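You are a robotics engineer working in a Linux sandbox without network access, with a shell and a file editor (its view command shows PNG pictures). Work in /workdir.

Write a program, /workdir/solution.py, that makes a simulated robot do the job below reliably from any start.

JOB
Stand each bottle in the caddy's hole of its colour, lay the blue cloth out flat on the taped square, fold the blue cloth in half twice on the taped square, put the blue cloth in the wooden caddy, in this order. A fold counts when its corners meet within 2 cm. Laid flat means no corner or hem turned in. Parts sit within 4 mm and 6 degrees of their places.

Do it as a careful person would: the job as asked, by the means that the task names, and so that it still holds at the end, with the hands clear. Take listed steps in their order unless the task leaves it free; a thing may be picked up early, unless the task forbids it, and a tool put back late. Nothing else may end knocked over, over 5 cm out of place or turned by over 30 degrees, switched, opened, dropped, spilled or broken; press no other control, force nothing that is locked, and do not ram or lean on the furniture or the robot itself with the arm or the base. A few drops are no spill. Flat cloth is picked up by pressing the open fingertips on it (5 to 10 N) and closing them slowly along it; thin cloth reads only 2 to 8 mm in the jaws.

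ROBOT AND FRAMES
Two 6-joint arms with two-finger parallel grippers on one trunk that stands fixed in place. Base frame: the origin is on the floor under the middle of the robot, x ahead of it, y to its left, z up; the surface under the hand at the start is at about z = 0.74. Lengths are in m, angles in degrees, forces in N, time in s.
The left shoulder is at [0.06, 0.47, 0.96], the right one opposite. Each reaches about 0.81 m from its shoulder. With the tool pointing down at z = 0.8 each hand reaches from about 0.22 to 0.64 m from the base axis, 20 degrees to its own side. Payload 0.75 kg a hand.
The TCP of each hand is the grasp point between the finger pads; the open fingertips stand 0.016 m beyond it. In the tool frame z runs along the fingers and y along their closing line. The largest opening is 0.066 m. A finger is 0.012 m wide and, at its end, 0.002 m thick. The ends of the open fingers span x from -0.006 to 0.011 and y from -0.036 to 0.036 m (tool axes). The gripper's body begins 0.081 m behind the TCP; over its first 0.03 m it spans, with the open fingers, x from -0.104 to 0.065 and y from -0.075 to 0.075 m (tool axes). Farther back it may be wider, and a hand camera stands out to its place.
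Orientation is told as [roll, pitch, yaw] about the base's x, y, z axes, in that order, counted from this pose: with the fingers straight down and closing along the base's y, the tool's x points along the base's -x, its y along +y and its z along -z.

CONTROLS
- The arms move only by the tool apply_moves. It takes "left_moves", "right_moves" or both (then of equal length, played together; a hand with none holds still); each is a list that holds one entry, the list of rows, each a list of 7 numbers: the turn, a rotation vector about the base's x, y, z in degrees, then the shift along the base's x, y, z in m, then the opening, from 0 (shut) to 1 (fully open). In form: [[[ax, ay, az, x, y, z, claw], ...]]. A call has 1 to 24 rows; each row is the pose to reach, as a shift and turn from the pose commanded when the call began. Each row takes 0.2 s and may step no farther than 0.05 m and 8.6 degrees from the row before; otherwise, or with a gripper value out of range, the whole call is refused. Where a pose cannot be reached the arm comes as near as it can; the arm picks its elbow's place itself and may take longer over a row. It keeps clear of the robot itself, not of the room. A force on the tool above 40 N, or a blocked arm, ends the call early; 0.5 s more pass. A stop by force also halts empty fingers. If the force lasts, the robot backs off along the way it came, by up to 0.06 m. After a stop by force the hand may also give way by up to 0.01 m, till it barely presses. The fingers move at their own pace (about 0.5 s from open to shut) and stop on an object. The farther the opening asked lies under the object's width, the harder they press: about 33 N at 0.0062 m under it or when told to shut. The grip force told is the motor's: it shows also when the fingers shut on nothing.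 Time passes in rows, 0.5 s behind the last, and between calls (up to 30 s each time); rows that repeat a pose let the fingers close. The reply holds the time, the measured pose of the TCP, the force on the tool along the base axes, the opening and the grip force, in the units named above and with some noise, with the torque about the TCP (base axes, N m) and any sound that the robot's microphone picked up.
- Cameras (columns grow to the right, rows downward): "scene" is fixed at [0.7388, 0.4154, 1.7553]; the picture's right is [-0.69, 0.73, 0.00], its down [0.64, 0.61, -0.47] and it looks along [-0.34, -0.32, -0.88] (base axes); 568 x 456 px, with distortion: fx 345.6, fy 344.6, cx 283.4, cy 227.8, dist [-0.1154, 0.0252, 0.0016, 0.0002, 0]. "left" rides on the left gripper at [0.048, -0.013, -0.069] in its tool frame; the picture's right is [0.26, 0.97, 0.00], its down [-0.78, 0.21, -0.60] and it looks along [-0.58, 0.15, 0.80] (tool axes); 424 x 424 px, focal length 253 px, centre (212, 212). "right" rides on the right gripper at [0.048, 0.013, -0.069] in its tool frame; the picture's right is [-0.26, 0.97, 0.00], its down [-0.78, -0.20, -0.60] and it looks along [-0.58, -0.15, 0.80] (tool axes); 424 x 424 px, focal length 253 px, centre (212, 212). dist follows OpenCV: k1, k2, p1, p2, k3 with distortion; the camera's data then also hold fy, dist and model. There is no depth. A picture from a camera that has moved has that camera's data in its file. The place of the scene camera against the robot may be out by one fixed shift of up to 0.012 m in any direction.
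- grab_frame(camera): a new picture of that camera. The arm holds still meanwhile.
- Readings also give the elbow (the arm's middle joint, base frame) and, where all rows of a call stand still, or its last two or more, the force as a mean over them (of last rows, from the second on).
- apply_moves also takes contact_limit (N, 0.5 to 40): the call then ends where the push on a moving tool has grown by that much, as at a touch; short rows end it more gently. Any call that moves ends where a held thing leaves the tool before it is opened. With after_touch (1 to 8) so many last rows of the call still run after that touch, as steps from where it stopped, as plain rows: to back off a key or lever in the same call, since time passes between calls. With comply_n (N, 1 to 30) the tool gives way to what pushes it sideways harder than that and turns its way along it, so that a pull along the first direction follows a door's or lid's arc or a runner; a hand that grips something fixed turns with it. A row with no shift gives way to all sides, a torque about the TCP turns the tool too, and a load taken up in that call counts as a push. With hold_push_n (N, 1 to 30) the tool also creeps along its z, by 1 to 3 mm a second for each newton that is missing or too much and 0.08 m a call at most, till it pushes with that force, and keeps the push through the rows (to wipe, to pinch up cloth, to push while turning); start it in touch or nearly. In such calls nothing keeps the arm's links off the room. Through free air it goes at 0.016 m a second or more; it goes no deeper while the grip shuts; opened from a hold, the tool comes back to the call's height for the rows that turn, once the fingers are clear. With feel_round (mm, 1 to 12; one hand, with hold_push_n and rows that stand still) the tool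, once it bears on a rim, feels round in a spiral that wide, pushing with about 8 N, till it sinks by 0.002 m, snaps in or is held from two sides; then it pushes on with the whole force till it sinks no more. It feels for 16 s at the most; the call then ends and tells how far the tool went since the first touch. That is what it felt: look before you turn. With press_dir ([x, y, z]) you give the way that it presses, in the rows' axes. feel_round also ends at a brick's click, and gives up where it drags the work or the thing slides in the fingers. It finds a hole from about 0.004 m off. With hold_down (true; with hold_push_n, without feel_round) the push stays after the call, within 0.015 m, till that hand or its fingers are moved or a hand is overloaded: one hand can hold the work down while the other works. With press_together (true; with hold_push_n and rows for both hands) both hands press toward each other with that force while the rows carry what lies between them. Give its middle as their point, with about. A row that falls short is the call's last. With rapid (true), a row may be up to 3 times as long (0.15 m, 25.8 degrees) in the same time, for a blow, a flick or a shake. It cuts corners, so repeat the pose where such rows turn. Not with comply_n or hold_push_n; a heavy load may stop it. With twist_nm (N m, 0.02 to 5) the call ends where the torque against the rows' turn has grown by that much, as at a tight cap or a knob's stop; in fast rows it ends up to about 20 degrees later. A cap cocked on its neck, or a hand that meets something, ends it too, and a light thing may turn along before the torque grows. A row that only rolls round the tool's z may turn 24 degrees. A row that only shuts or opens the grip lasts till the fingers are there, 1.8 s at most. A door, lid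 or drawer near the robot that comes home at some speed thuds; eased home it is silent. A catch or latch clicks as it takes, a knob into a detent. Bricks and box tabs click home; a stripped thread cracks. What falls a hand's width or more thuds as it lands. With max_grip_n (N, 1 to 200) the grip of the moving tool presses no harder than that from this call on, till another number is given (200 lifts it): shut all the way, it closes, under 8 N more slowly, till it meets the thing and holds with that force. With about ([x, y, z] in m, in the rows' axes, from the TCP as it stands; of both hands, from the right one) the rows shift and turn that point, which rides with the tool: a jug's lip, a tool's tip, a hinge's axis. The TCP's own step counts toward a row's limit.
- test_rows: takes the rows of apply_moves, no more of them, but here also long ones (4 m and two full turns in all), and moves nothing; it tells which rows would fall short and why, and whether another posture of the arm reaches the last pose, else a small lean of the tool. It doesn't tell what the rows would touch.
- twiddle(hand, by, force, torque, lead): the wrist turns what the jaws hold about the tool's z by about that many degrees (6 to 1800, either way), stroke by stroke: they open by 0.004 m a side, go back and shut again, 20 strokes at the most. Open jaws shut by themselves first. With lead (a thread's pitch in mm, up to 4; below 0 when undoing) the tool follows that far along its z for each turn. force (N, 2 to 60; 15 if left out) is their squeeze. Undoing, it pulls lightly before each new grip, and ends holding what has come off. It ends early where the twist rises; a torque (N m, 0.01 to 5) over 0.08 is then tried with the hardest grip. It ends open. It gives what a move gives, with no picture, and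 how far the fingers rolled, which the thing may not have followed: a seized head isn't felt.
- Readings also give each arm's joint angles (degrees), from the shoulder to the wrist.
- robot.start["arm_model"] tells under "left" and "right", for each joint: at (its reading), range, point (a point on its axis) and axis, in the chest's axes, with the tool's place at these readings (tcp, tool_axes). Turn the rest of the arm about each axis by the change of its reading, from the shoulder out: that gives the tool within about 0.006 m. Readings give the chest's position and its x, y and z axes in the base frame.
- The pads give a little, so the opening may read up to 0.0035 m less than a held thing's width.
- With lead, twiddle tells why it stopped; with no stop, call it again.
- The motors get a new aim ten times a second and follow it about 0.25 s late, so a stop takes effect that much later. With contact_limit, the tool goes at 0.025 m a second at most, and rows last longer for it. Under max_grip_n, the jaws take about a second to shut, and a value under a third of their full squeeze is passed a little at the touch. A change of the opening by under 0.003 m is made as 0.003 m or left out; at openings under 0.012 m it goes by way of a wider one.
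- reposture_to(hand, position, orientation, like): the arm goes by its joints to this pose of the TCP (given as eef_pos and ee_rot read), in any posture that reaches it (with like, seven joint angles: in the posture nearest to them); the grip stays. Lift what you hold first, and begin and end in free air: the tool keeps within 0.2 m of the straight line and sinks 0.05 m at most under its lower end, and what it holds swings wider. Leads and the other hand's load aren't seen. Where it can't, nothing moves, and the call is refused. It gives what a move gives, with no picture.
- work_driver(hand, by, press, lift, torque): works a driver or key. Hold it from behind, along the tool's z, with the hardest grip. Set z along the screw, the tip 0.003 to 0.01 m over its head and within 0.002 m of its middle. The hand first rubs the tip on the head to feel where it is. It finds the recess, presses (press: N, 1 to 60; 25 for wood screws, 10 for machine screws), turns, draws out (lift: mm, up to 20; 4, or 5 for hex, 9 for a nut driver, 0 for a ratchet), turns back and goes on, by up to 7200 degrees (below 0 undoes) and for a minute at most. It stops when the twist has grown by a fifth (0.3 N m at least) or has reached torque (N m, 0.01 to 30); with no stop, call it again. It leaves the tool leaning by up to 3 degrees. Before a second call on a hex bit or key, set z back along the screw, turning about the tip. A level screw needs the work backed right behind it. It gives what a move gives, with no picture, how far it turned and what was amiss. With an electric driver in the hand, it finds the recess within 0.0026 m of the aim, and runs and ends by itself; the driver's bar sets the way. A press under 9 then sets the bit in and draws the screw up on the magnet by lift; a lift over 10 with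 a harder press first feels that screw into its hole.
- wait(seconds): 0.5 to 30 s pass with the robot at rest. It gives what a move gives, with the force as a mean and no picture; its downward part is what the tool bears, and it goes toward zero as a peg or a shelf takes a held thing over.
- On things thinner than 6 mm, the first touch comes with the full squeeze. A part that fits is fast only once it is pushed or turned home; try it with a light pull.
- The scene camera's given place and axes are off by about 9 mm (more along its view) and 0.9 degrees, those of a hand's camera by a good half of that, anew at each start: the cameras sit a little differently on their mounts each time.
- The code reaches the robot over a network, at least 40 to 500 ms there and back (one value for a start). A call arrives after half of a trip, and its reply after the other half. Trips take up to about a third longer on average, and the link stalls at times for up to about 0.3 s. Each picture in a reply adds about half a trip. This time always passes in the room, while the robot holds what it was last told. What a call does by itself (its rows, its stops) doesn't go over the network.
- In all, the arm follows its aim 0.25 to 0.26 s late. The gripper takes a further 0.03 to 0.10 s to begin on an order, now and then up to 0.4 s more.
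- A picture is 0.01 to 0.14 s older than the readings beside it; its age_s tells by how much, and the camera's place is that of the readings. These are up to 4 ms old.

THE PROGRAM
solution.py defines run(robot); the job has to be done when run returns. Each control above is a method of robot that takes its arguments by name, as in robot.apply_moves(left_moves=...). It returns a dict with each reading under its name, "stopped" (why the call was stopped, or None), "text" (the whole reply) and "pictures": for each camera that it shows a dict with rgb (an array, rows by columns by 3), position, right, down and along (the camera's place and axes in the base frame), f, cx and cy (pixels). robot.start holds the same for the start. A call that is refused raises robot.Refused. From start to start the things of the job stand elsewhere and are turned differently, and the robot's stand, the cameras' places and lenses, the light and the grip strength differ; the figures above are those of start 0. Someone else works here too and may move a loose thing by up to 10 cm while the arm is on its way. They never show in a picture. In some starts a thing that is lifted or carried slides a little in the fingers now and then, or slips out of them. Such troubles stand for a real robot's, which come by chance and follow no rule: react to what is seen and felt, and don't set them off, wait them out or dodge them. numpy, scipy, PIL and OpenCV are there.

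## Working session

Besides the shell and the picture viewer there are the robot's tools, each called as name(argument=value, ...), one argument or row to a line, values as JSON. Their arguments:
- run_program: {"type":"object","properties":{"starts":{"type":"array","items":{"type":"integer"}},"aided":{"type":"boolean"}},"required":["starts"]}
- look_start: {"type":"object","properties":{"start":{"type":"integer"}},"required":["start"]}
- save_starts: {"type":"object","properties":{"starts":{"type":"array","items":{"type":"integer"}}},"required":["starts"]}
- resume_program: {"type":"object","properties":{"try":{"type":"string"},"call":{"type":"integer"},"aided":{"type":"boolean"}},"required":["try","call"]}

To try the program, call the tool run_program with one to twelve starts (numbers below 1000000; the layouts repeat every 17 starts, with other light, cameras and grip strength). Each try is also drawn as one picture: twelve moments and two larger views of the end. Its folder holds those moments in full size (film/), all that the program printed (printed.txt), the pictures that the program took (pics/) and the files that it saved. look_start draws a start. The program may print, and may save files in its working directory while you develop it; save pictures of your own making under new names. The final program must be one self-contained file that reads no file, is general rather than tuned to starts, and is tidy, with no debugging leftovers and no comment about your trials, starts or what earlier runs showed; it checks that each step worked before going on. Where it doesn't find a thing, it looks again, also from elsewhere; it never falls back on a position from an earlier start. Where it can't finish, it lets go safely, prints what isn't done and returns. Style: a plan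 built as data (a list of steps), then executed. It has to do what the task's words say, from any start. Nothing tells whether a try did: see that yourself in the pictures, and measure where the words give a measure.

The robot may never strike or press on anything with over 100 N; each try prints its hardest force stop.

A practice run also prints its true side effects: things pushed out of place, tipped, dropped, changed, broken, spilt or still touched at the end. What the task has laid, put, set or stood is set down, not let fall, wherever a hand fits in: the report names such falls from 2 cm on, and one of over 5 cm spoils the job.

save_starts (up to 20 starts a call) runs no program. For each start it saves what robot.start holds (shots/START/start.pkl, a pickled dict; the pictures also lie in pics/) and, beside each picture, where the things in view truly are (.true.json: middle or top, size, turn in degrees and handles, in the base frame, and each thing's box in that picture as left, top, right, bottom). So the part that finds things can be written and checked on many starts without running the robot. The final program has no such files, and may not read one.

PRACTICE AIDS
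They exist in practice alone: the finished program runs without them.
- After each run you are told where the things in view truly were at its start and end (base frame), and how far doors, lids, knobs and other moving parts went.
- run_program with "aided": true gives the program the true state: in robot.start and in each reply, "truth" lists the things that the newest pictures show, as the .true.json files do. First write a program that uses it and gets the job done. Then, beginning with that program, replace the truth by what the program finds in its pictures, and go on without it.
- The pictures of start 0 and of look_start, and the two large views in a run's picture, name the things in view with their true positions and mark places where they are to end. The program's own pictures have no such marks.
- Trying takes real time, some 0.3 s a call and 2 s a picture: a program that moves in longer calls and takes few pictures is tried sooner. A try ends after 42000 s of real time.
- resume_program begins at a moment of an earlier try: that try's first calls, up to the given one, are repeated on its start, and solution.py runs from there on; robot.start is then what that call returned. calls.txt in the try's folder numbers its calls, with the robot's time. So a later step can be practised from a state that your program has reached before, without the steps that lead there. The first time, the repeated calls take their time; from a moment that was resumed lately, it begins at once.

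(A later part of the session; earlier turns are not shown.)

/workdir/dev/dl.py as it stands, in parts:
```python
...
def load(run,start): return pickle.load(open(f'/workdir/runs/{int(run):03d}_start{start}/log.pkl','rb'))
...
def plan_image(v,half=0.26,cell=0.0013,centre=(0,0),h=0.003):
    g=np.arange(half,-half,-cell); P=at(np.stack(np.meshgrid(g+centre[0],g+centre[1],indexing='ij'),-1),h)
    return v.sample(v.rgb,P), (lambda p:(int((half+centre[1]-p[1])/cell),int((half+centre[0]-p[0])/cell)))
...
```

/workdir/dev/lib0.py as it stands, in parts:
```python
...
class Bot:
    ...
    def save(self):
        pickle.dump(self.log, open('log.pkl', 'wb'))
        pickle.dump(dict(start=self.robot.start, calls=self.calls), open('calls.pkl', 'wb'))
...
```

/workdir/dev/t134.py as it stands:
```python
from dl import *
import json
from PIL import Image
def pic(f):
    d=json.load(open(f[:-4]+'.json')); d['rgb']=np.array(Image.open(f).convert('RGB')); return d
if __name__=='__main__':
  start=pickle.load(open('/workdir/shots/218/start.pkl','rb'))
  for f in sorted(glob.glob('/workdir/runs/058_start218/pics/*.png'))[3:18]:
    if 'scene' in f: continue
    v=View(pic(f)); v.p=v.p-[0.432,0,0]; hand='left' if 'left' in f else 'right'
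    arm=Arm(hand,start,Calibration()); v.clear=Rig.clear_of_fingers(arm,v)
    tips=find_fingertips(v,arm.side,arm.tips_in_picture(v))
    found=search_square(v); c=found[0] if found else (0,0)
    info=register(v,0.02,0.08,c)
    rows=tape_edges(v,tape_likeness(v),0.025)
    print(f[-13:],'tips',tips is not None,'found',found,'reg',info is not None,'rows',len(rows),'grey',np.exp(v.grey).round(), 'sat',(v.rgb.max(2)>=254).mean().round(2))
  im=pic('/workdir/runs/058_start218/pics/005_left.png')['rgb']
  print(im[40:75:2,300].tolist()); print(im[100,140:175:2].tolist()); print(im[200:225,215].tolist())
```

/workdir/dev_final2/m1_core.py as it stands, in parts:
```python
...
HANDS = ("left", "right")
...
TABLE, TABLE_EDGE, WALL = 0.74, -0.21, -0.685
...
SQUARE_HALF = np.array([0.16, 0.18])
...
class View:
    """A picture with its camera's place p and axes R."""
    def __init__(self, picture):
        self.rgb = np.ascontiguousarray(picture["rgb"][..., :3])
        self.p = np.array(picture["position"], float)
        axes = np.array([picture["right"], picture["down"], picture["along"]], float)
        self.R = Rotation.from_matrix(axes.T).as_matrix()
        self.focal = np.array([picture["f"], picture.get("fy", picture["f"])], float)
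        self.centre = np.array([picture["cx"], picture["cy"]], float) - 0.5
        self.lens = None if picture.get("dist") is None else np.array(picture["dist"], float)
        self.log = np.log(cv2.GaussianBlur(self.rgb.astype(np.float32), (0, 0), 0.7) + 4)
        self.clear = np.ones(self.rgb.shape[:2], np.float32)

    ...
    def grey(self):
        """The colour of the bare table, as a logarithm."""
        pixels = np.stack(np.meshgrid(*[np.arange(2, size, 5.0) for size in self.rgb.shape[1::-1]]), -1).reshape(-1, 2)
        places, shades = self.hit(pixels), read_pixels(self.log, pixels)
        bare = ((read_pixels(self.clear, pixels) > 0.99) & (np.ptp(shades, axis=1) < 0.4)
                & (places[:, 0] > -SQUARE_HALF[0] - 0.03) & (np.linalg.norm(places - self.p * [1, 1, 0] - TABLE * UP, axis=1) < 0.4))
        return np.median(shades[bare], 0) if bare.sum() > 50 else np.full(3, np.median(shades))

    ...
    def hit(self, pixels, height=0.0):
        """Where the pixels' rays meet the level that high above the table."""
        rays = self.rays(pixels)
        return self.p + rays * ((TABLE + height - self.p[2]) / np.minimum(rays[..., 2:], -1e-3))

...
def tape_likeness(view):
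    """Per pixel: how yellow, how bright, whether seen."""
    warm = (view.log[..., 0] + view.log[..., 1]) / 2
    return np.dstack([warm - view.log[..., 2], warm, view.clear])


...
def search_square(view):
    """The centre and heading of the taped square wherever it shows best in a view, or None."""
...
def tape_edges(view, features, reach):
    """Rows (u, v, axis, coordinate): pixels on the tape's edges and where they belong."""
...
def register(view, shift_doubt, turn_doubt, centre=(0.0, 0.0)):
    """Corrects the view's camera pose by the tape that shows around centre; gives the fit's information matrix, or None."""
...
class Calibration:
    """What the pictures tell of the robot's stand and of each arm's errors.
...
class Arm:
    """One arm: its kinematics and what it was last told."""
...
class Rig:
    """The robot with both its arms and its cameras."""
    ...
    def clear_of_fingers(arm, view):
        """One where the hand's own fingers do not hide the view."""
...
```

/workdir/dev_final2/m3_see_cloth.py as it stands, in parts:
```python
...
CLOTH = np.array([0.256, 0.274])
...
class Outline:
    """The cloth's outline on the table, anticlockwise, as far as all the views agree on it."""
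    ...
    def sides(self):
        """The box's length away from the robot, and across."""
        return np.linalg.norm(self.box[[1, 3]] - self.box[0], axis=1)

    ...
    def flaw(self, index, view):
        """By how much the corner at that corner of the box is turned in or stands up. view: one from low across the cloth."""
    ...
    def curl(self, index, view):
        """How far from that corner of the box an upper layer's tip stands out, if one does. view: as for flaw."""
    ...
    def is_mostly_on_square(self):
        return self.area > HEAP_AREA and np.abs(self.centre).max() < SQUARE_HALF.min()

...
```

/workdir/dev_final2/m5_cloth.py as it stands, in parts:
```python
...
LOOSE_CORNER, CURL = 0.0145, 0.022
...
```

View /workdir/runs/058_start225/film.png

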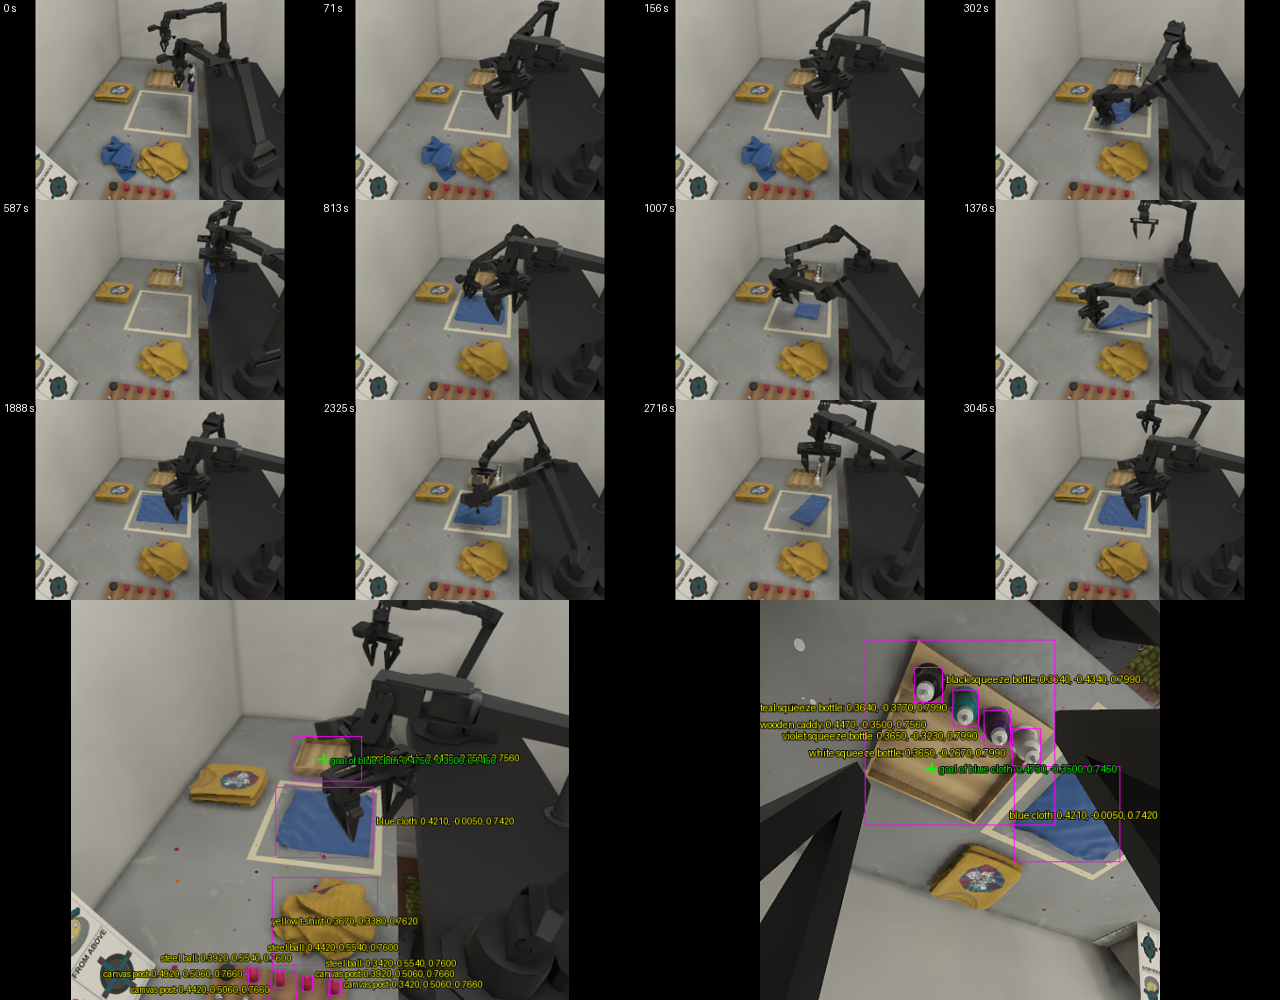

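```bash
cd /workdir; for s in 217 218 219 220 221 222 223 224 225 226 227 228; do echo $s $(stat -c %y runs/058_start$s/printed.txt | cut -c12-19) $(tail -1 runs/058_start$s/calls.txt); done; cd dev; cat > t135.py <<'E'
from t134 import *
def views(run,s):
    """(file number, kind, registered view) for the survey and low pictures"""
    start=pickle.load(open('/workdir/shots/225/start.pkl','rb')); arms={h:Arm(h,start,Calibration()) for h in HANDS}
    fs=sorted(glob.glob(f'/workdir/runs/{run}_start{s}/pics/*_*t.png'),key=lambda f:int(f.split('/')[-1].split('_')[0]))
    out=[]; fix={}
    for f in fs:
        d=json.load(open(f[:-4]+'.json')); hand='left' if 'left' in f else 'right'; n=int(f.split('/')[-1].split('_')[0])
        z=d['position'][2]-TABLE; al=d['along']
        kind='survey' if 0.39<z<0.48 and abs(abs(al[1])-0.7)<0.08 and abs(abs(d['position'][1])-0.27)<0.05 else 'low' if z<0.15 and abs(al[2])<0.15 else None
        if not kind: continue
        v=View(pic(f)); v.p=v.p-[0.432,0,0]; v.clear=Rig.clear_of_fingers(arms[hand],v); p0,R0=v.p.copy(),v.R.copy()
        if kind=='survey':
            if hand in fix:
                v.p,v.R=p0+fix[hand][0],R0@fix[hand][1]; ok=register(v,0.004,0.012)
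            else:
                found=search_square(v); ok=register(v,0.02,0.08,found[0] if found else (0,0))
            if ok is not None: fix[hand]=(v.p-p0,R0.T@v.R)
        else:
            v.p,v.R=p0+fix[hand][0],R0@fix[hand][1]; ok=register(v,0.02,0.04)
            if ok is None: ok=register(v,0.01,0.03)
        out.append((n,kind,hand,v,ok is not None))
    return out
if __name__=='__main__':
  for s in sys.argv[1].split(','):
    V_=views('058',s); ims=[]; flat=CLOTH; J=lambda A:str(np.round(np.array(A)*1000).astype(int).tolist()).replace(', ',',')
    k=0
    while k<len(V_)-1:
        a,b=V_[k],V_[k+1]
        if not(a[1]==b[1]=='survey' and a[2]=='left' and b[2]=='right'): k+=1; continue
        o=Outline([a[3],b[3]]); k+=2
        if not o.found or not o.is_mostly_on_square(): continue
        low=V_[k:k+2] if k+1<len(V_) and V_[k][1]=='low' else None
        t=f"{s} {a[0]} area {o.area/0.265**2:.2f} sides {J(o.sides)} gaps {J(o.gaps)} fill {o.area/o.sides.prod():.3f} skew {o.skew:.0f}"
        if low:
            t+=f" flaws {J([o.flaw(c,low[c//2][3]) for c in range(4)])} {[int(x[4]) for x in low]}"
            if o.area<0.025: t+=f" CURL {o.curl(3,low[1][3])*1000:.0f}"
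        print(t)
        im=np.ascontiguousarray(plan_image(a[3],0.22,0.0016)[0][...,::-1]); cv2.putText(im,f"{a[0]}{' L' if low else ''}",(4,24),0,0.9,(0,0,255),2); ims.append(im)
    save(ims,10,160,f'sheet{s}')
E
time python3 t135.py 225
```

```text
217 15:17:55 271 443.2 s apply_moves
218 14:45:52 38 36.2 s apply_moves
219 15:37:58 388 721.2 s apply_moves
220 15:19:58 282 438.6 s apply_moves
221 17:27:06 1064 1769.5 s apply_moves
222 16:29:05 603 1316.7 s apply_moves
223 15:15:01 257 392.9 s apply_moves
224 15:28:57 345 556.2 s apply_moves
225 18:44:55 1518 3044.8 s apply_moves
226 15:55:08 468 832.2 s apply_moves
227 15:26:50 303 625.6 s apply_moves
228 15:32:11 356 620.8 s apply_moves
225 163 area 0.23 sides [127,194] gaps [24,10,58,35] fill 0.654 skew 37
225 205 area 0.55 sides [245,261] gaps [26,157,11,8] fill 0.603 skew 41
225 227 area 0.98 sides [278,256] gaps [12,9,10,5] fill 0.970 skew -4 flaws [32,21,18,4] [0, 1]
225 241 area 0.99 sides [277,256] gaps [8,10,10,5] fill 0.975 skew -4 flaws [7,7,22,4] [1, 1]
225 265 area 0.50 sides [140,260] gaps [13,10,4,5] fill 0.961 skew -21
225 287 area 0.51 sides [145,256] gaps [9,8,6,6] fill 0.964 skew 2
225 309 area 0.97 sides [276,255] gaps [7,6,9,7] fill 0.970 skew -2 flaws [28,15,6,5] [0, 1]
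225 323 area 0.97 sides [275,256] gaps [10,6,9,8] fill 0.968 skew -2
225 330 area 0.97 sides [275,255] gaps [9,6,8,8] fill 0.970 skew -2
225 347 area 0.95 sides [273,256] gaps [8,7,11,12] fill 0.960 skew 2
225 356 area 0.95 sides [273,256] gaps [8,7,11,12] fill 0.959 skew 2
225 378 area 0.96 sides [272,254] gaps [9,10,6,11] fill 0.974 skew 1 flaws [30,25,12,10] [0, 0]
225 392 area 0.96 sides [273,255] gaps [10,8,7,13] fill 0.969 skew 1
225 416 area 0.97 sides [278,256] gaps [7,13,6,13] fill 0.963 skew 5 flaws [10,9,4,10] [1, 1]
225 429 area 0.96 sides [275,254] gaps [8,7,5,14] fill 0.965 skew 4 flaws [9,7,4,10] [1, 1]
225 441 area 0.98 sides [277,256] gaps [8,9,5,12] fill 0.968 skew 5
225 459 area 0.97 sides [277,256] gaps [10,12,5,14] fill 0.959 skew 6
225 483 area 0.96 sides [273,256] gaps [7,18,8,15] fill 0.959 skew 2 flaws [9,16,11,13] [1, 1]
225 498 area 0.97 sides [277,256] gaps [6,13,7,15] fill 0.960 skew 2 flaws [7,9,9,12] [1, 1]
225 513 area 0.97 sides [274,256] gaps [6,10,7,16] fill 0.967 skew 2 flaws [10,9,11,10] [1, 1]
225 526 area 0.96 sides [272,256] gaps [4,9,8,16] fill 0.968 skew 3 flaws [21,14,23,10] [0, 0]
225 539 area 0.96 sides [273,256] gaps [5,11,6,17] fill 0.970 skew 2 flaws [6,9,9,10] [1, 1]
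225 561 area 0.49 sides [140,257] gaps [7,5,4,9] fill 0.966 skew -23 flaws [28,32,8,10] [0, 1]
225 588 area 0.25 sides [137,139] gaps [6,11,10,7] fill 0.940 skew -3
225 641 area 0.47 sides [183,296] gaps [105,18,10,81] fill 0.611 skew 2
225 663 area 0.63 sides [241,240] gaps [70,39,3,6] fill 0.768 skew 16
225 705 area 0.52 sides [190,352] gaps [119,8,15,113] fill 0.547 skew 2
225 733 area 0.34 sides [211,154] gaps [2,16,56,47] fill 0.742 skew -28
225 778 area 0.85 sides [240,255] gaps [6,6,6,9] fill 0.974 skew 1
225 805 area 0.48 sides [149,319] gaps [58,50,34,44] fill 0.712 skew -58
225 839 area 0.48 sides [168,290] gaps [70,12,21,75] fill 0.696 skew 2
225 860 area 0.42 sides [142,273] gaps [36,8,17,54] fill 0.762 skew 2
225 898 area 0.36 sides [133,349] gaps [81,22,2,102] fill 0.552 skew 8
225 933 area 0.38 sides [126,345] gaps [84,12,5,81] fill 0.605 skew 4
225 971 area 0.67 sides [246,271] gaps [24,127,22,7] fill 0.712 skew 44
225 993 area 0.93 sides [273,252] gaps [22,7,14,4] fill 0.949 skew 4 flaws [25,25,6,4] [0, 1]
225 1006 area 0.97 sides [278,256] gaps [20,8,8,8] fill 0.959 skew 4 flaws [21,6,6,3] [1, 1]
225 1019 area 0.94 sides [272,251] gaps [17,5,8,6] fill 0.968 skew 4 flaws [13,16,5,5] [0, 1]
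225 1030 area 0.94 sides [272,251] gaps [17,5,7,6] fill 0.968 skew 4 flaws [14,17,5,4] [0, 1]
225 1043 area 0.95 sides [274,252] gaps [16,5,7,5] fill 0.969 skew 5
225 1067 area 0.95 sides [276,254] gaps [4,28,4,7] fill 0.950 skew 8
225 1075 area 0.94 sides [275,254] gaps [4,28,4,7] fill 0.950 skew 8
225 1099 area 0.96 sides [276,256] gaps [24,9,8,5] fill 0.959 skew -4 flaws [34,30,16,5] [0, 1]
225 1111 area 0.97 sides [277,256] gaps [22,9,7,5] fill 0.963 skew -5 flaws [19,13,5,5] [1, 1]
225 1124 area 0.95 sides [272,254] gaps [17,6,7,6] fill 0.969 skew -5 flaws [11,30,14,4] [0, 0]
225 1149 area 0.86 sides [269,249] gaps [31,4,10,2] fill 0.905 skew 1
225 1156 area 0.86 sides [268,249] gaps [31,4,11,2] fill 0.905 skew 1
225 1193 area 0.56 sides [180,368] gaps [113,25,20,104] fill 0.592 skew -1
225 1216 area 0.93 sides [256,273] gaps [13,2,26,6] fill 0.939 skew 1
225 1235 area 0.97 sides [257,276] gaps [3,18,3,24] fill 0.960 skew 1 flaws [6,18,4,17] [1, 1]
225 1247 area 0.96 sides [256,276] gaps [3,16,3,25] fill 0.951 skew 2 flaws [5,8,3,16] [1, 1]
225 1261 area 0.98 sides [255,277] gaps [3,12,3,22] fill 0.968 skew 3 flaws [6,9,4,19] [1, 1]
225 1274 area 0.97 sides [256,276] gaps [3,12,5,15] fill 0.969 skew 3 flaws [6,8,3,12] [1, 1]
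225 1296 area 0.49 sides [129,279] gaps [7,7,5,8] fill 0.964 skew -23 flaws [26,19,6,11] [0, 1]
225 1325 area 0.26 sides [141,137] gaps [6,14,12,5] fill 0.931 skew -7
225 1359 area 0.51 sides [178,358] gaps [119,15,0,105] fill 0.563 skew 4
225 1382 area 0.92 sides [256,275] gaps [23,3,31,5] fill 0.914 skew 2
225 1405 area 0.97 sides [259,274] gaps [3,26,3,14] fill 0.960 skew 3 flaws [5,17,3,8] [1, 1]
225 1417 area 0.97 sides [256,277] gaps [6,21,3,15] fill 0.955 skew 4 flaws [7,10,3,8] [1, 1]
225 1440 area 0.49 sides [128,279] gaps [8,6,4,7] fill 0.966 skew -22 flaws [32,19,6,6] [0, 1]
225 1465 area 0.27 sides [159,143] gaps [24,15,17,31] fill 0.827 skew 0
225 1512 area 0.74 sides [241,272] gaps [5,33,85,29] fill 0.788 skew -23
225 1536 area 0.94 sides [255,274] gaps [26,8,23,5] fill 0.947 skew 3 flaws [34,27,15,5] [1, 1]
225 1549 area 0.94 sides [254,275] gaps [24,8,24,7] fill 0.944 skew 3 flaws [23,11,16,4] [1, 1]
225 1561 area 0.92 sides [250,273] gaps [18,5,24,5] fill 0.947 skew 2 flaws [25,23,22,1] [0, 0]
225 1575 area 0.95 sides [254,274] gaps [18,7,21,4] fill 0.960 skew 1 flaws [13,11,15,5] [1, 1]
225 1589 area 0.96 sides [256,276] gaps [19,8,21,5] fill 0.951 skew 0 flaws [14,11,16,5] [1, 1]
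real	0m12.457s
user	0m10.736s
sys	0m1.513s
```

View /workdir/tmp/sheet225.png

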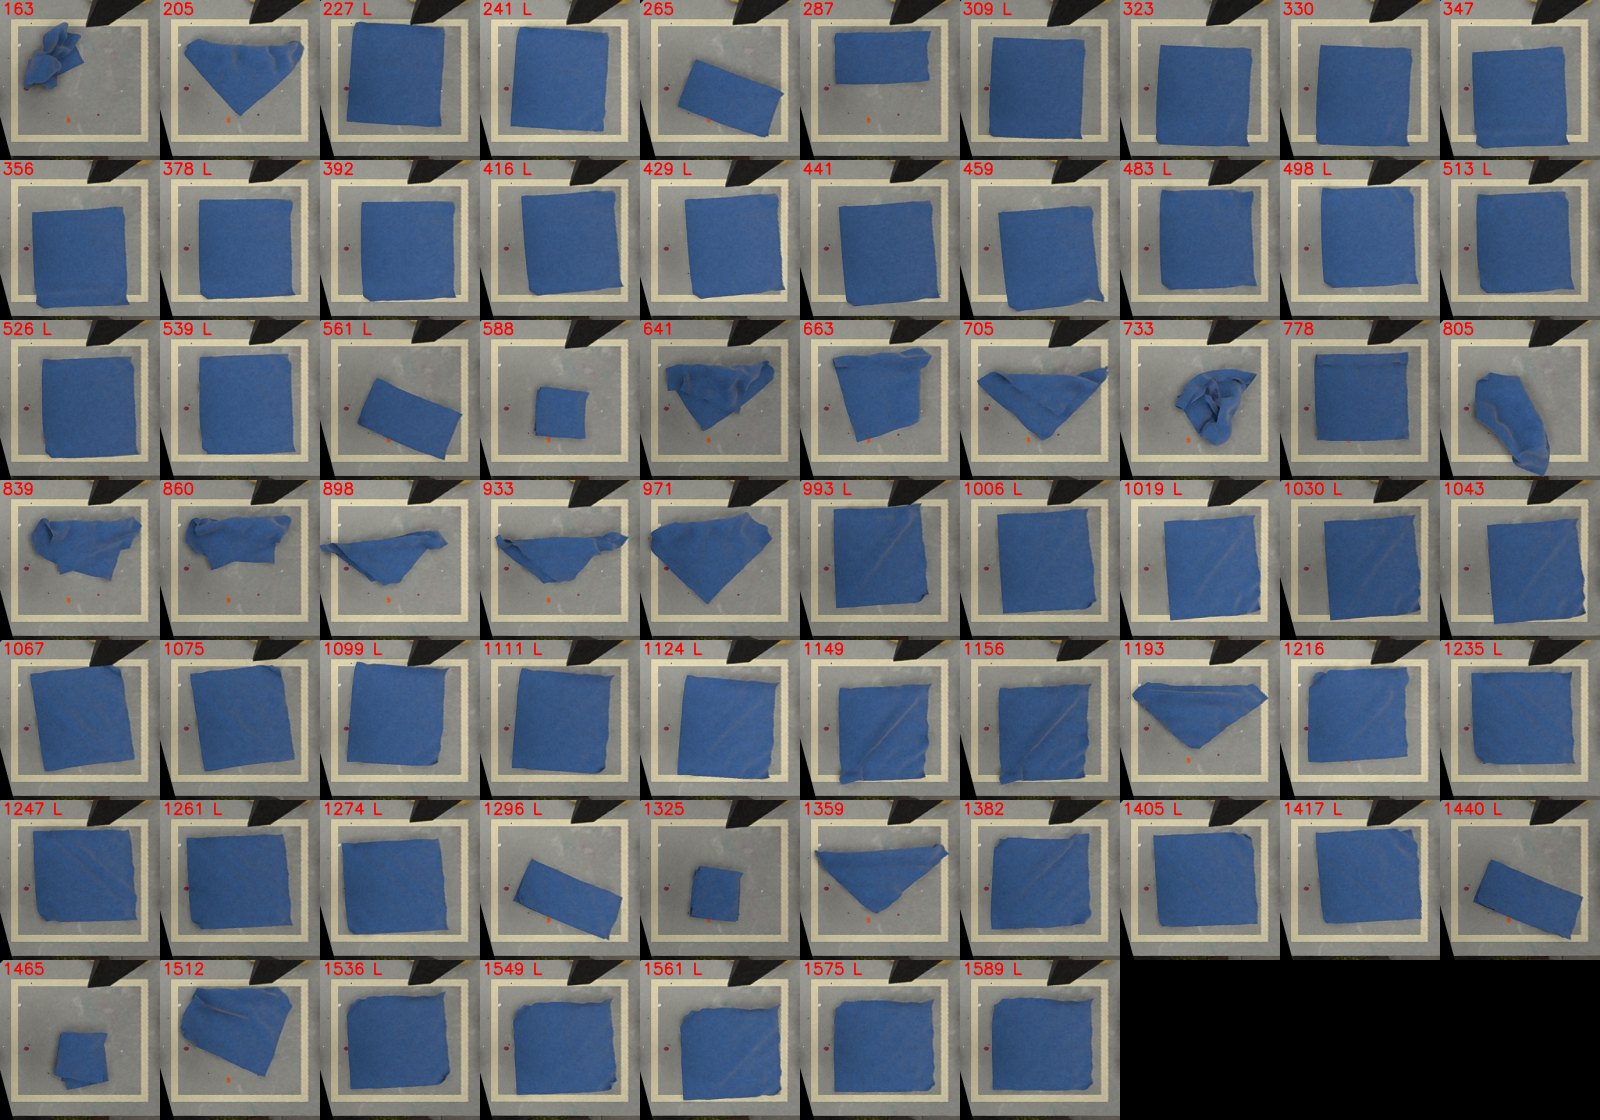

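save_starts(
  starts=[300,301,302,303,304,305,306,307,308,309,310,311,312,313,314,315,316,317,318,319],
)

```text
shots/300: start.pkl, pics/000_scene.true.json, pics/000_right.true.json, pics/000_left.true.json
shots/301: start.pkl, pics/000_scene.true.json, pics/000_right.true.json, pics/000_left.true.json
shots/302: start.pkl, pics/000_scene.true.json, pics/000_right.true.json, pics/000_left.true.json
shots/303: start.pkl, pics/000_scene.true.json, pics/000_right.true.json, pics/000_left.true.json
shots/304: start.pkl, pics/000_scene.true.json, pics/000_right.true.json, pics/000_left.true.json
shots/305: start.pkl, pics/000_scene.true.json, pics/000_right.true.json, pics/000_left.true.json
shots/306: start.pkl, pics/000_scene.true.json, pics/000_right.true.json, pics/000_left.true.json
shots/307: start.pkl, pics/000_scene.true.json, pics/000_right.true.json, pics/000_left.true.json
shots/308: start.pkl, pics/000_scene.true.json, pics/000_right.true.json, pics/000_left.true.json
shots/309: start.pkl, pics/000_scene.true.json, pics/000_right.true.json, pics/000_left.true.json
shots/310: start.pkl, pics/000_scene.true.json, pics/000_right.true.json, pics/000_left.true.json
shots/311: start.pkl, pics/000_scene.true.json, pics/000_right.true.json, pics/000_left.true.json
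shots/312: start.pkl, pics/000_scene.true.json, pics/000_right.true.json, pics/000_left.true.json
shots/313: start.pkl, pics/000_scene.true.json, pics/000_right.true.json, pics/000_left.true.json
shots/314: start.pkl, pics/000_scene.true.json, pics/000_right.true.json, pics/000_left.true.json
shots/315: start.pkl, pics/000_scene.true.json, pics/000_right.true.json, pics/000_left.true.json
shots/316: start.pkl, pics/000_scene.true.json, pics/000_right.true.json, pics/000_left.true.json
shots/317: start.pkl, pics/000_scene.true.json, pics/000_right.true.json, pics/000_left.true.json
shots/318: start.pkl, pics/000_scene.true.json, pics/000_right.true.json, pics/000_left.true.json
shots/319: start.pkl, pics/000_scene.true.json, pics/000_right.true.json, pics/000_left.true.json
```

save_starts(
  starts=[320,321,322,323,324,325,326,327,328,329,330,331,332,333,334,335,336,337,338,339],
)

```text
shots/320: start.pkl, pics/000_scene.true.json, pics/000_right.true.json, pics/000_left.true.json
shots/321: start.pkl, pics/000_scene.true.json, pics/000_right.true.json, pics/000_left.true.json
shots/322: start.pkl, pics/000_scene.true.json, pics/000_right.true.json, pics/000_left.true.json
shots/323: start.pkl, pics/000_scene.true.json, pics/000_right.true.json, pics/000_left.true.json
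shots/324: start.pkl, pics/000_scene.true.json, pics/000_right.true.json, pics/000_left.true.json
shots/325: start.pkl, pics/000_scene.true.json, pics/000_right.true.json, pics/000_left.true.json
shots/326: start.pkl, pics/000_scene.true.json, pics/000_right.true.json, pics/000_left.true.json
shots/327: start.pkl, pics/000_scene.true.json, pics/000_right.true.json, pics/000_left.true.json
shots/328: start.pkl, pics/000_scene.true.json, pics/000_right.true.json, pics/000_left.true.json
shots/329: start.pkl, pics/000_scene.true.json, pics/000_right.true.json, pics/000_left.true.json
shots/330: start.pkl, pics/000_scene.true.json, pics/000_right.true.json, pics/000_left.true.json
shots/331: start.pkl, pics/000_scene.true.json, pics/000_right.true.json, pics/000_left.true.json
shots/332: start.pkl, pics/000_scene.true.json, pics/000_right.true.json, pics/000_left.true.json
shots/333: start.pkl, pics/000_scene.true.json, pics/000_right.true.json, pics/000_left.true.json
shots/334: start.pkl, pics/000_scene.true.json, pics/000_right.true.json, pics/000_left.true.json
shots/335: start.pkl, pics/000_scene.true.json, pics/000_right.true.json, pics/000_left.true.json
shots/336: start.pkl, pics/000_scene.true.json, pics/000_right.true.json, pics/000_left.true.json
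shots/337: start.pkl, pics/000_scene.true.json, pics/000_right.true.json, pics/000_left.true.json
shots/338: start.pkl, pics/000_scene.true.json, pics/000_right.true.json, pics/000_left.true.json
shots/339: start.pkl, pics/000_scene.true.json, pics/000_right.true.json, pics/000_left.true.json
```

```bash
cd /workdir/dev; cat > t136.py <<'E'
from t134 import *
rows={}
for d in glob.glob('/workdir/shots/*/start.pkl')+glob.glob('/workdir/runs/*/calls.pkl'):
    s=int(d.split('/')[-2].split('start')[-1])
    if s in rows: continue
    try: st=pickle.load(open(d,'rb')); st=st.get('start',st)
    except Exception: continue
    if 'pictures' not in st or len(st['pictures'])<3 or st.get('t',0)>1: continue
    g=[]
    for c in ('left','right','scene'):
        v=View(st['pictures'][c]); v.p=v.p-[0.432,0,0]
        if c!='scene': v.clear=Rig.clear_of_fingers(Arm(c,st,Calibration()),v)
        g.append(int(np.exp(v.grey[1])-4))
    rows[s]=g
R=sorted(rows.items(),key=lambda kv:-max(kv[1][:2])); print(len(R)); print(R[:14]); print(sorted(rows.items(),key=lambda kv:min(kv[1][:2]))[:10]); print(sorted(rows.items(),key=lambda kv:-kv[1][2])[:5])
print(np.percentile([x for g in rows.values() for x in g[:2]],[0,1,5,25,50,75,95,99,100]))
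E
time python3 t136.py; cat m2_see_bottles.py
```

```text
174
[(98, [214, 155, 168]), (218, [205, 158, 169]), (322, [188, 155, 194]), (70, [187, 116, 130]), (314, [180, 154, 204]), (29, [158, 175, 180]), (67, [169, 115, 153]), (45, [168, 131, 167]), (125, [166, 134, 179]), (35, [165, 131, 139]), (37, [164, 163, 172]), (95, [157, 164, 158]), (315, [162, 146, 175]), (309, [149, 162, 126])]
[(105, [87, 136, 116]), (127, [155, 95, 122]), (84, [118, 98, 130]), (3, [102, 105, 179]), (137, [102, 148, 159]), (132, [123, 103, 127]), (30, [113, 105, 154]), (334, [122, 106, 150]), (329, [118, 106, 147]), (54, [119, 106, 121])]
[(314, [180, 154, 204]), (88, [149, 162, 200]), (33, [146, 123, 196]), (322, [188, 155, 194]), (117, [138, 138, 190])]
[ 87.   102.   110.   122.   134.   144.   161.   183.71 214.  ]
# ---------------------------------------------------------------- seeing the bottles and the caddy

COLOURS = ("white", "violet", "teal", "black")
# How much brighter white is than the table, as a logarithm.
WHITE = 0.3
BOTTLE_RADIUS, SHOULDER = 0.017, 0.066
CAP_TOP, BOTTLE_HEIGHT = 0.089, 0.108
# Body, cap and nozzle: height and radius at both ends; how many points mark the lower end, a side, the upper end.
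BOTTLE_PARTS = (((0.0015, BOTTLE_RADIUS), (SHOULDER, BOTTLE_RADIUS), 9, 5, 8),
                ((0.0772, 0.0106), (CAP_TOP, 0.0106), 7, 2, 7),
                ((0.091, 0.0041), (BOTTLE_HEIGHT, 0.0019), 0, 3, 2))
RIM, CADDY_FLOOR = 0.032, 0.005
RING_RADIUS, HOLE_PITCH = 0.0235, 0.0557
CADDY_OFFSET, CADDY_HALF = 0.0825, 0.118
TRAY_OFFSET, TRAY_HALF = 0.1105, np.array([0.0845, 0.113])
COMPASS = np.array([along(angle) for angle in range(0, 360, 15)])


def grid(centre, reach, step):
    run = np.arange(-reach, reach + step / 2, step)
    return np.asarray(centre, float)[:2] + np.stack(np.meshgrid(run, run, indexing="ij"), -1).reshape(-1, 2)


def bottle_ground(step, others):
    """A grid over the part of the table where a bottle may be, beside the others."""
    places = grid((0.0, -0.24), 0.44, step)
    free = cdist(places, others).min(1, initial=1.0) > 0.025
    return places[free & (places[:, 0] > TABLE_EDGE) & (places[:, 0] < 0.28)]


def peaks(places, scores, least, apart):
    """The best scoring places, no two of them nearer than apart."""
    found, scores = [], scores.copy()
    while scores.max() > least and len(found) < 12:
        found.append(places[scores.argmax()])
        scores[np.linalg.norm(places - found[-1], axis=1) < apart] = -9
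    return found


def climb(score, place, steps):
    """The place near by that scores best, and its score."""
    for step in steps:
        places = grid(place, 3 * step, step)
        scores = score(places)
        place = places[scores.argmax()]
    return place, scores.max()


def colour_misfits(shade):
    """How unlike each of COLOURS a shade is, given as its logarithm against white."""
    red, green, blue = shade
    purple, cold, light = (red + blue) / 2 - green, blue - red, (red + green + blue) / 3
    return np.array([np.hypot(purple, cold) + np.maximum(0, -0.45 - light),
                     2 * np.maximum(0, 0.25 - purple) + np.maximum(0, 0.05 - cold),
                     2 * np.maximum(0, purple + 0.15) + np.maximum(0, 0.3 - cold),
                     np.hypot(purple, cold) + np.maximum(0, light + 1.0)])


def drum_outline(view, places, radius, low, high):
    """Points on the outline of upright drums as the camera sees them, and their outward directions."""
    away = unit(places - view.p[:2])[:, None]
    ways = COMPASS[:, :1] * away + COMPASS[:, 1:] * away[..., ::-1] * [-1, 1]
    top = ((places[:, None] - view.p[:2]) * ways).sum(-1) + radius > 0
    shares = np.linspace(0.1, 0.9, 4)
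    ways = np.concatenate([ways, np.repeat(ways[:, [6, 18]], len(shares), 1)], 1)
    heights = np.concatenate([top, np.broadcast_to(np.tile(shares, 2), (len(places), 2 * len(shares)))], 1)
    points = at(places[:, None] + radius * ways)
    points[..., 2] += low + (high - low) * heights
    return points, np.concatenate([ways, 0 * ways[..., :1]], -1)


def edge_strength(view, points, ways, gap, full):
    """Summed over the seen points: the contrast across an outline, 1 where it reaches full; and their number."""
    image = np.dstack([view.log, view.clear])
    inner, outer = view.sample(image, points - gap * ways), view.sample(image, points + gap * ways)
    seen = np.minimum(inner[..., 3], outer[..., 3]) > 0.99
    return (np.tanh(np.abs(inner - outer)[..., :3].max(-1) / full) * seen).sum(-1), seen.sum(-1)


def bottle_score(views, places, floor=0.0, gap=0.002, full=0.25):
    """From 0 to 1: how well the views show a bottle standing at each of the places."""
    edges, counted, bright, caps = 0, 0, 0, 0
    for view in views:
        points, ways = drum_outline(view, places, BOTTLE_RADIUS, floor if floor < 0.001 else RIM, floor + SHOULDER)
        strength, seen = edge_strength(view, points, ways, gap, full)
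        edges, counted = edges + strength, counted + seen
        cap = view.sample(np.dstack([view.log.min(2), view.clear]), at(places[:, None] + 0.007 * COMPASS[::3], floor + CAP_TOP))
        seen = cap[..., 1] > 0.99
        bright = bright + (np.clip((cap[..., 0] - view.grey.min()) / 0.25, -1, 1) * seen).sum(-1)
        caps = caps + seen.sum(-1)
    return (edges / (counted + 6) + bright / (caps + 1)) / 2


def silhouette(view, feet, axes):
    """Points on the outlines of bottles in any pose as the camera sees them, and their outward directions."""
    rise = ((view.p - feet) * axes).sum(-1, keepdims=True)
    toward = view.p - feet - rise * axes
    far = np.linalg.norm(toward, axis=-1, keepdims=True) + 1e-9
    angles, profile = [], []
    for low, high, below, sides, above in BOTTLE_PARTS:
        slope = (high[1] - low[1]) / (high[0] - low[0])
        edge = np.arccos(np.clip((low[1] + slope * (rise - low[0])) / far, -1, 1))
        angles += [edge * np.linspace(-0.9, 0.9, below), edge * np.repeat([-1, 1], sides),
                   np.pi + (np.pi - edge) * np.linspace(-0.9, 0.9, above)]
        shares = np.r_[np.zeros(below), np.tile(np.linspace(0.15, 0.85, sides), 2), np.ones(above)]
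        profile.append(low + shares[:, None] * np.subtract(high, low))
    angles, profile = np.hstack(angles)[..., None], np.vstack(profile)
    ways = np.cos(angles) * (toward / far)[:, None] + np.sin(angles) * np.cross(axes, toward / far)[:, None]
    return feet[:, None] + profile[:, :1] * axes[:, None] + profile[:, 1:] * ways, ways


def outline_score(views, feet, axes, gap=1.5, full=0.25):
    """From 0 to 1: how well the views show the outlines of bottles in those poses. gap is in pixels."""
    total, counted = 0, 0
    for view in views:
        points, ways = silhouette(view, feet, axes)
        pixels = view.project(points)
        across = gap * unit(view.project(points + 0.0005 * ways) - pixels)
        contrast = np.abs(read_pixels(view.log, pixels + across) - read_pixels(view.log, pixels - across)).max(-1)
        seen = read_pixels(view.clear, pixels - 3 * across) > 0.99
        total, counted = total + (np.tanh(contrast / full) * seen).sum(-1), counted + seen.sum(-1)
    return total / (counted + 8)


def fit_bottle(views, foot, axis, shifts, tilts, tries=1500):
    """The pose (foot, axis) near the given one that fits the views best, and its score.

    shifts and tilts: the directions in which it is in doubt, each as long as that doubt.
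    """
    chance = np.random.default_rng(0)
    modes = np.array([[*shift, 0, 0, 0] for shift in shifts] + [[0, 0, 0, *tilt] for tilt in tilts])
    mean, spread = np.zeros(len(modes)), np.eye(len(modes))
    for gap, full in ((5, 0.3), (4, 0.3), (3, 0.3), (2, 0.4), (1.5, 0.5), (1, 0.5), (1, 0.5), (1, 0.5)):
        draws = chance.multivariate_normal(mean, spread, tries)
        axes = unit(axis + draws @ modes[:, 3:])
        feet = foot + draws @ modes[:, :3] + (axis - axes) * BOTTLE_HEIGHT * 0.42
        best = np.argsort(0.004 * (draws ** 2).sum(1) - outline_score(views, feet, axes, gap, full))[:tries // 25]
        mean, spread = draws[best].mean(0), 1.3 * np.cov(draws[best].T) + 0.02 * spread
    foot, axis = feet[best[:1]], axes[best[:1]]
    return foot[0], axis[0], float(outline_score(views, foot, axis)[0])


def bottle_near(view, place, others):
    """Where a close view best shows a standing bottle near a place, the other bottles aside."""
    places = grid(place, 0.044, 0.004)
    for other in others:
        places = places[np.linalg.norm(places - other, axis=1) > 1.6 * BOTTLE_RADIUS]
    scores = outline_score([view], at(places), np.tile(UP, (len(places), 1)), 4, 0.3)
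    fits = [fit_bottle([view], at(peak), UP, np.eye(3)[:2] * 0.003, [], 200)
            for peak in peaks(places, scores, 0.8 * scores.max(), 0.012)[:5]]
    return max(fits, key=lambda fit: fit[2], default=(at(place), UP, 0.0))


def shows_cap(view, place, floor):
    """Whether the view shows a white cap there, shaded round its nozzle as no bare surface is."""
    image = np.dstack([view.log, view.clear])
    top = view.sample(image, at(place + np.linspace(0.001, 0.0085, 5)[:, None, None] * COMPASS, floor + CAP_TOP))
    top = top[top[..., 3] > 0.99, :3]
    if len(top) < 60:
        return False
    red, green, blue = np.median(top, 0) - view.grey
    shading = np.ptp(np.percentile(top.mean(1), [3, 97]))
    return np.median(top[:, 2]) > np.log(235) or (blue > 0.05 and (red + green) / 2 - blue < 0.1 and shading > 0.07)


def bottle_shade(views, place, floor=0.0):
    """The colour of a bottle's body against that of its white cap."""
    shades = []
    for view in views:
        image = np.dstack([view.log, view.clear])
        cap = view.sample(image, at(place + 0.007 * COMPASS, floor + CAP_TOP))
        facing = COMPASS[COMPASS @ unit(view.p[:2] - place) > 0.3]
        body = view.sample(image, at(place + 0.015 * facing, floor + SHOULDER + 0.001))
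        cap, body = cap[cap[:, 3] > 0.99], body[body[:, 3] > 0.99]
        if len(cap) > 8 and len(body) > 4 and shows_cap(view, place, floor):
            shades.append(np.median(body, 0)[:3] - np.median(cap, 0)[:3])
    return np.median(shades, 0) if shades else None


def find_bottles(views, colours, caddy, others):
    """Colour: place, for the bottles of those colours that stand on the table."""
    places = bottle_ground(0.004, others)
    places = places[~caddy.covers(places, 0.008)]
    rough = np.concatenate([bottle_score(views, part, 0.0, 0.004) for part in np.array_split(places, 1 + len(places) // 2000)])
    rated = []
    for place in peaks(places, rough, 0.5, 0.025):
        place, _ = climb(lambda near: bottle_score(views, near, 0.0, 0.0012, 0.6), place, (0.0015, 0.0004))
        score, shade = bottle_score(views, place[None])[0], bottle_shade(views, place)
        if shade is not None:
            misfits = colour_misfits(shade)
            rated.append((score - misfits.min() / 2, COLOURS[misfits.argmin()], place))
    say("  rated", [(round(float(s), 2), c, np.round(p, 3).tolist()) for s, c, p in sorted(rated, key=lambda e: -e[0])[:6]])  #dev
    found = {}
    for score, colour, place in sorted(rated, key=lambda entry: -entry[0]):
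        if score > 0.62 and colour not in found and all(dist(place, other) > 0.03 for other in found.values()):
            found[colour] = place
    return {colour: place for colour, place in found.items() if colour in colours}


def colour_score(views, feet, axes, colour):
    """From 0 to 1: how well the views show a plain body of that colour and a white cap on bottles in those poses."""
    total, counted = 0, 0
    for view in views:
        across = 0.011 * unit(np.cross(axes, feet - view.p))
        points = [feet + level * axes + side * across for level in (0.01, 0.032, 0.055) for side in (-1, 0, 1)]
        shades = view.sample(np.dstack([view.log - view.grey - WHITE, view.clear]), np.array([*points, feet + 0.083 * axes]))
        misfits, seen = colour_misfits(shades[..., :3].T), (shades[..., 3] > 0.99).all(0)
        likeness = np.exp(-3 * misfits[COLOURS.index(colour), :, :-1].mean(1) - 2 * misfits[0, :, -1])
        total, counted = total + likeness * seen, counted + seen
    return total / (counted + 0.2)


def find_fallen(views, colour, caddy, others):
    """The foot and axis of a bottle that lies, leans or stands on the caddy; or None."""
    places = bottle_ground(0.01, others)
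    floors, guesses = caddy.surface(places), []
    for tilt, step in ((0, 360), (30, 45), (90, 18)):
        rise, slant = along(tilt)
        heights = floors + max(BOTTLE_RADIUS, 0.04 * rise - 0.01 * slant)
        middles = (at(places) + np.outer(heights, UP))[(tilt != 30) | (floors > 0)]
        for way in range(0, 360, step):
            axes = np.tile(np.r_[slant * along(way), rise], (len(middles), 1))
            feet = middles - 0.04 * axes
            scores = outline_score(views, feet, axes, 4, 0.4) * colour_score(views, feet, axes, colour)
            guesses += [(scores[k], feet[k], axes[k]) for k in np.argsort(-scores)[:2]]
    fits = [fit_bottle(views, foot, axis, np.eye(3) * 0.006, np.eye(3) * 0.12, 500)
            for _, foot, axis in sorted(guesses, key=lambda guess: -guess[0])[:10]]
    scores = [score * np.sqrt(colour_score(views, foot[None], axis[None], colour)[0]) for foot, axis, score in fits]
    say("  fallen", colour, [(round(s, 2), round(f[2], 2), np.round(f[0] + 0.054 * f[1] - at([0, 0]), 3).tolist(), np.round(f[1], 2).tolist()) for s, f in sorted(zip(scores, fits), key=lambda e: -e[0])[:4]])  #dev
    return fits[np.argmax(scores)][:2] if max(scores) > 0.5 else None


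def stands_in_hole(views, caddy, colour):
    """Whether the views show the bottle of that colour down in its hole."""
    place, score = climb(lambda near: bottle_score(views, near, CADDY_FLOOR), caddy.hole(colour), (0.0012,))
    shade = bottle_shade(views, place, CADDY_FLOOR)
    if score > 0.45: say("  in hole", colour, round(float(score), 2), shade is not None and colour_misfits(shade).round(2))  #dev
    return score > 0.65 and shade is not None and COLOURS[colour_misfits(shade).argmin()] == colour


def ring_score(views, places, gap=0.002, full=0.2):
    """From 0 to 1: how well the views show a ring with bare wood around it at each of the places."""
    total, counted = 0, 0
    for view in views:
        image = np.dstack([view.log[..., 0] - view.log[..., 2], view.clear])
        inner, outer = (view.sample(image, at(places[..., None, :] + (RING_RADIUS + s) * COMPASS, RIM)) for s in (-gap, gap))
        seen = np.minimum(inner[..., 1], outer[..., 1]) > 0.99
        total = total + (np.tanh((outer[..., 0] - inner[..., 0]) / full) * seen).sum(-1)
        counted = counted + seen.sum(-1)
    return total / (counted + 4)


class Caddy:
    """The caddy by the middle of its row of holes, the heading from there to its tray, and the holes' colours."""

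    def __init__(self, middle, yaw, colours=None):
        self.middle, self.yaw, self.colours = middle, yaw, colours
        self.row = (np.arange(4)[:, None] - 1.5) * HOLE_PITCH * along(yaw + 90)
        self.holes = middle + self.row
        self.tray = middle + TRAY_OFFSET * along(yaw)

    def hole(self, colour):
        return self.holes[self.colours.index(colour)]

    def local(self, places):
        """Places told from the middle of the row of holes, along and across the caddy."""
        return (places - self.middle) @ np.array([along(self.yaw), along(self.yaw + 90)]).T

    def covers(self, places, margin=0.0):
        return (np.abs(self.local(places) - [CADDY_OFFSET, 0]) < CADDY_HALF + margin).all(-1)

    def in_tray(self, places, margin=0.0):
        return (np.abs(self.local(places) - [TRAY_OFFSET, 0]) < TRAY_HALF + margin).all(-1)

    def surface(self, places, margin=0.0):
        """How high over the table a thing comes to rest at each of the places."""
        return np.where(self.in_tray(places, -margin), CADDY_FLOOR, RIM * self.covers(places, margin))

    def woodenness(self, views):
        """How much more of the caddy's ground plan looks like wood than of the table around it."""
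        places = grid(self.middle + CADDY_OFFSET * along(self.yaw), CADDY_HALF + 0.04, 0.01)
        inside, wood, seen = self.covers(places), 0, 0
        for view in views:
            shades = view.sample(np.dstack([view.log - view.grey, view.clear]), at(places, RIM))
            seen = seen + (shades[:, 3] > 0.99)
            wood = wood + (shades[:, 3] > 0.99) * (shades[:, 0] - shades[:, 2] > 0.25)
        return wood[inside].sum() / (seen[inside].sum() + 1) - wood[~inside].sum() / (seen[~inside].sum() + 1)

    def score(self, views, middles=None, gap=0.002, full=0.2):
        middles = self.middle[None] if middles is None else middles
        return np.sort(ring_score(views, middles[:, None] + self.row, gap, full), 1)[:, 1:].mean(1)

    def refined(self, views, steps=(0.0012, 0.0003), turns=(-0.6, -0.3, 0, 0.3, 0.6)):
        fits = []
        for yaw in self.yaw + np.array(turns):
            turned = Caddy(self.middle, yaw)
            fits.append((*climb(lambda near: turned.score(views, near, 0.001, 0.6), self.middle, steps), yaw))
        middle, _, yaw = max(fits, key=lambda fit: fit[1])
        return Caddy(middle, yaw, self.colours)

    def read_colours(self, views):
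        shades = np.zeros((4, 3))
        for k, hole in enumerate(self.holes):
            ring = np.concatenate([view.sample(np.dstack([view.log - view.grey - WHITE, view.clear]),
                                               at(hole + (RING_RADIUS - 0.0025) * COMPASS, RIM)) for view in views])
            if (ring[:, 3] > 0.99).any():
                shades[k] = np.median(ring[ring[:, 3] > 0.99, :3], 0)
        misfits = np.array([colour_misfits(shade) for shade in shades])
        self.colours = [COLOURS[k] for k in linear_sum_assignment(misfits)[1]]


def find_caddy(views):
    """The caddy, if the views show its rings."""
    places = grid((-0.04, -0.38), 0.27, 0.003)
    rough = np.concatenate([ring_score(views, part, 0.003) for part in np.array_split(places, 1 + len(places) // 4000)])
    rings = [climb(lambda near: ring_score(views, near), ring, (0.001,))[0] for ring in peaks(places, rough, 0.35, 0.03)]
    guesses = []
    for first, second in permutations(rings, 2):
        steps = round(dist(first, second) / HOLE_PITCH)
        if 1 <= steps <= 3 and abs(dist(first, second) - steps * HOLE_PITCH) < 0.005:
            guesses += [Caddy(first + (1.5 - k) * HOLE_PITCH * unit(second - first), heading(second - first) - 90)
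                        for k in range(4 - steps)]

    caddy = max(guesses, key=lambda guess: guess.score(views)[0] + 2 * guess.woodenness(views), default=None)
    if caddy is None or caddy.score(views)[0] < 0.35 or caddy.woodenness(views) < 0.5:
        return None
    caddy = caddy.refined(views, turns=np.arange(-1.5, 1.6, 0.5)).refined(views, (0.0003,))
    caddy.read_colours(views)
    return caddy
real	0m7.537s
user	0m6.307s
sys	0m0.315s
```

```bash
cd /workdir/dev; grep -h "calibrated" ../runs/041_start98/out.txt ../runs/*_start70/out.txt; cat > t137.py <<'E'
from t134 import *
old=tape_likeness
def make(boost,lo,span):
    def f(view):
        burnt=np.clip((view.log[...,1]-np.log(lo+4))/span,0,1)
        warm=(view.log[...,0]+view.log[...,1])/2+boost*burnt
        return np.dstack([warm-view.log[...,2],warm,view.clear])
    return f
start=pickle.load(open('/workdir/shots/218/start.pkl','rb'))
fs=[f for f in sorted(glob.glob('/workdir/runs/058_start218/pics/*left.png'))[1:]]
import dl
def stats(v):
    rows=tape_edges(v,dl.tape_likeness(v),0.008); e=v.hit(rows[:,:2])[np.arange(len(rows)),rows[:,2].astype(int)]-rows[:,3]
    sign=np.sign(np.abs(rows[:,3])-SQUARE_HALF[rows[:,2].astype(int)])*np.sign(rows[:,3])
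    return len(rows),round(float((np.abs(e)<0.002).mean()),2),round(float(np.median(e*sign))*1000,1)
for name,fn in (('old',old),('.1/240',make(.1,240,.05)),('.15/240',make(.15,240,.05)),('.15/232',make(.15,232,.08)),('.2/244',make(.2,244,.035))):
    dl.tape_likeness=fn; out=[]
    for f in fs:
        v=View(pic(f)); v.p=v.p-[0.432,0,0]; arm=Arm('left',start,Calibration()); v.clear=Rig.clear_of_fingers(arm,v)
        found=search_square(v); c=found[0] if found else (0,0)
        info=register(v,0.02,0.08,c)
        out.append((int(found is not None),)+(stats(v) if info is not None else (None,)))
    print(name,out)
E
time python3 t137.py
```

```text
[12 t=11.3] calibrated [(3, np.True_), (3, np.True_)] [-0.4304  0.003   0.    ]
[12 t=9.8] calibrated [(3, np.True_), (3, np.True_)] [-0.4311 -0.0004  0.    ]
old [(0, None), (0, None), (0, None), (0, None), (0, None), (0, None), (0, None), (0, None), (0, None), (0, None), (0, None), (0, None)]
.1/240 [(1, 176, 1.0, -0.6), (1, 184, 0.94, -0.4), (0, None), (1, None), (0, None), (1, 212, 0.88, -0.5), (0, None), (0, None), (0, None), (1, 148, 0.98, -0.4), (1, 148, 0.99, -0.6), (0, None)]
.15/240 [(1, 230, 1.0, -0.7), (1, 262, 0.94, -0.7), (1, 202, 0.95, -0.6), (1, 192, 0.99, -0.5), (0, None), (1, 258, 0.86, -0.7), (1, 204, 0.96, -0.6), (1, 124, 1.0, -0.2), (0, None), (1, 254, 0.98, -0.7), (1, 206, 0.91, -0.7), (0, None)]
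.15/232 [(1, 232, 1.0, -0.4), (1, 260, 1.0, -0.4), (1, 200, 0.99, -0.3), (1, 192, 0.99, -0.3), (0, None), (1, 260, 1.0, -0.6), (1, 202, 1.0, -0.3), (1, 120, 0.99, -0.0), (0, None), (1, 250, 1.0, -0.4), (1, 204, 1.0, -0.4), (0, None)]
.2/244 [(1, 234, 0.84, -0.7), (1, None), (1, 206, 0.83, -0.9), (1, 196, 0.85, -0.5), (0, None), (1, None), (1, 206, 0.83, -0.9), (1, 190, 0.99, -0.5), (0, None), (1, 260, 0.82, -0.7), (1, 206, 0.83, -0.9), (1, 190, 0.98, -0.2)]
real	0m7.013s
user	0m7.143s
sys	0m0.040s
```

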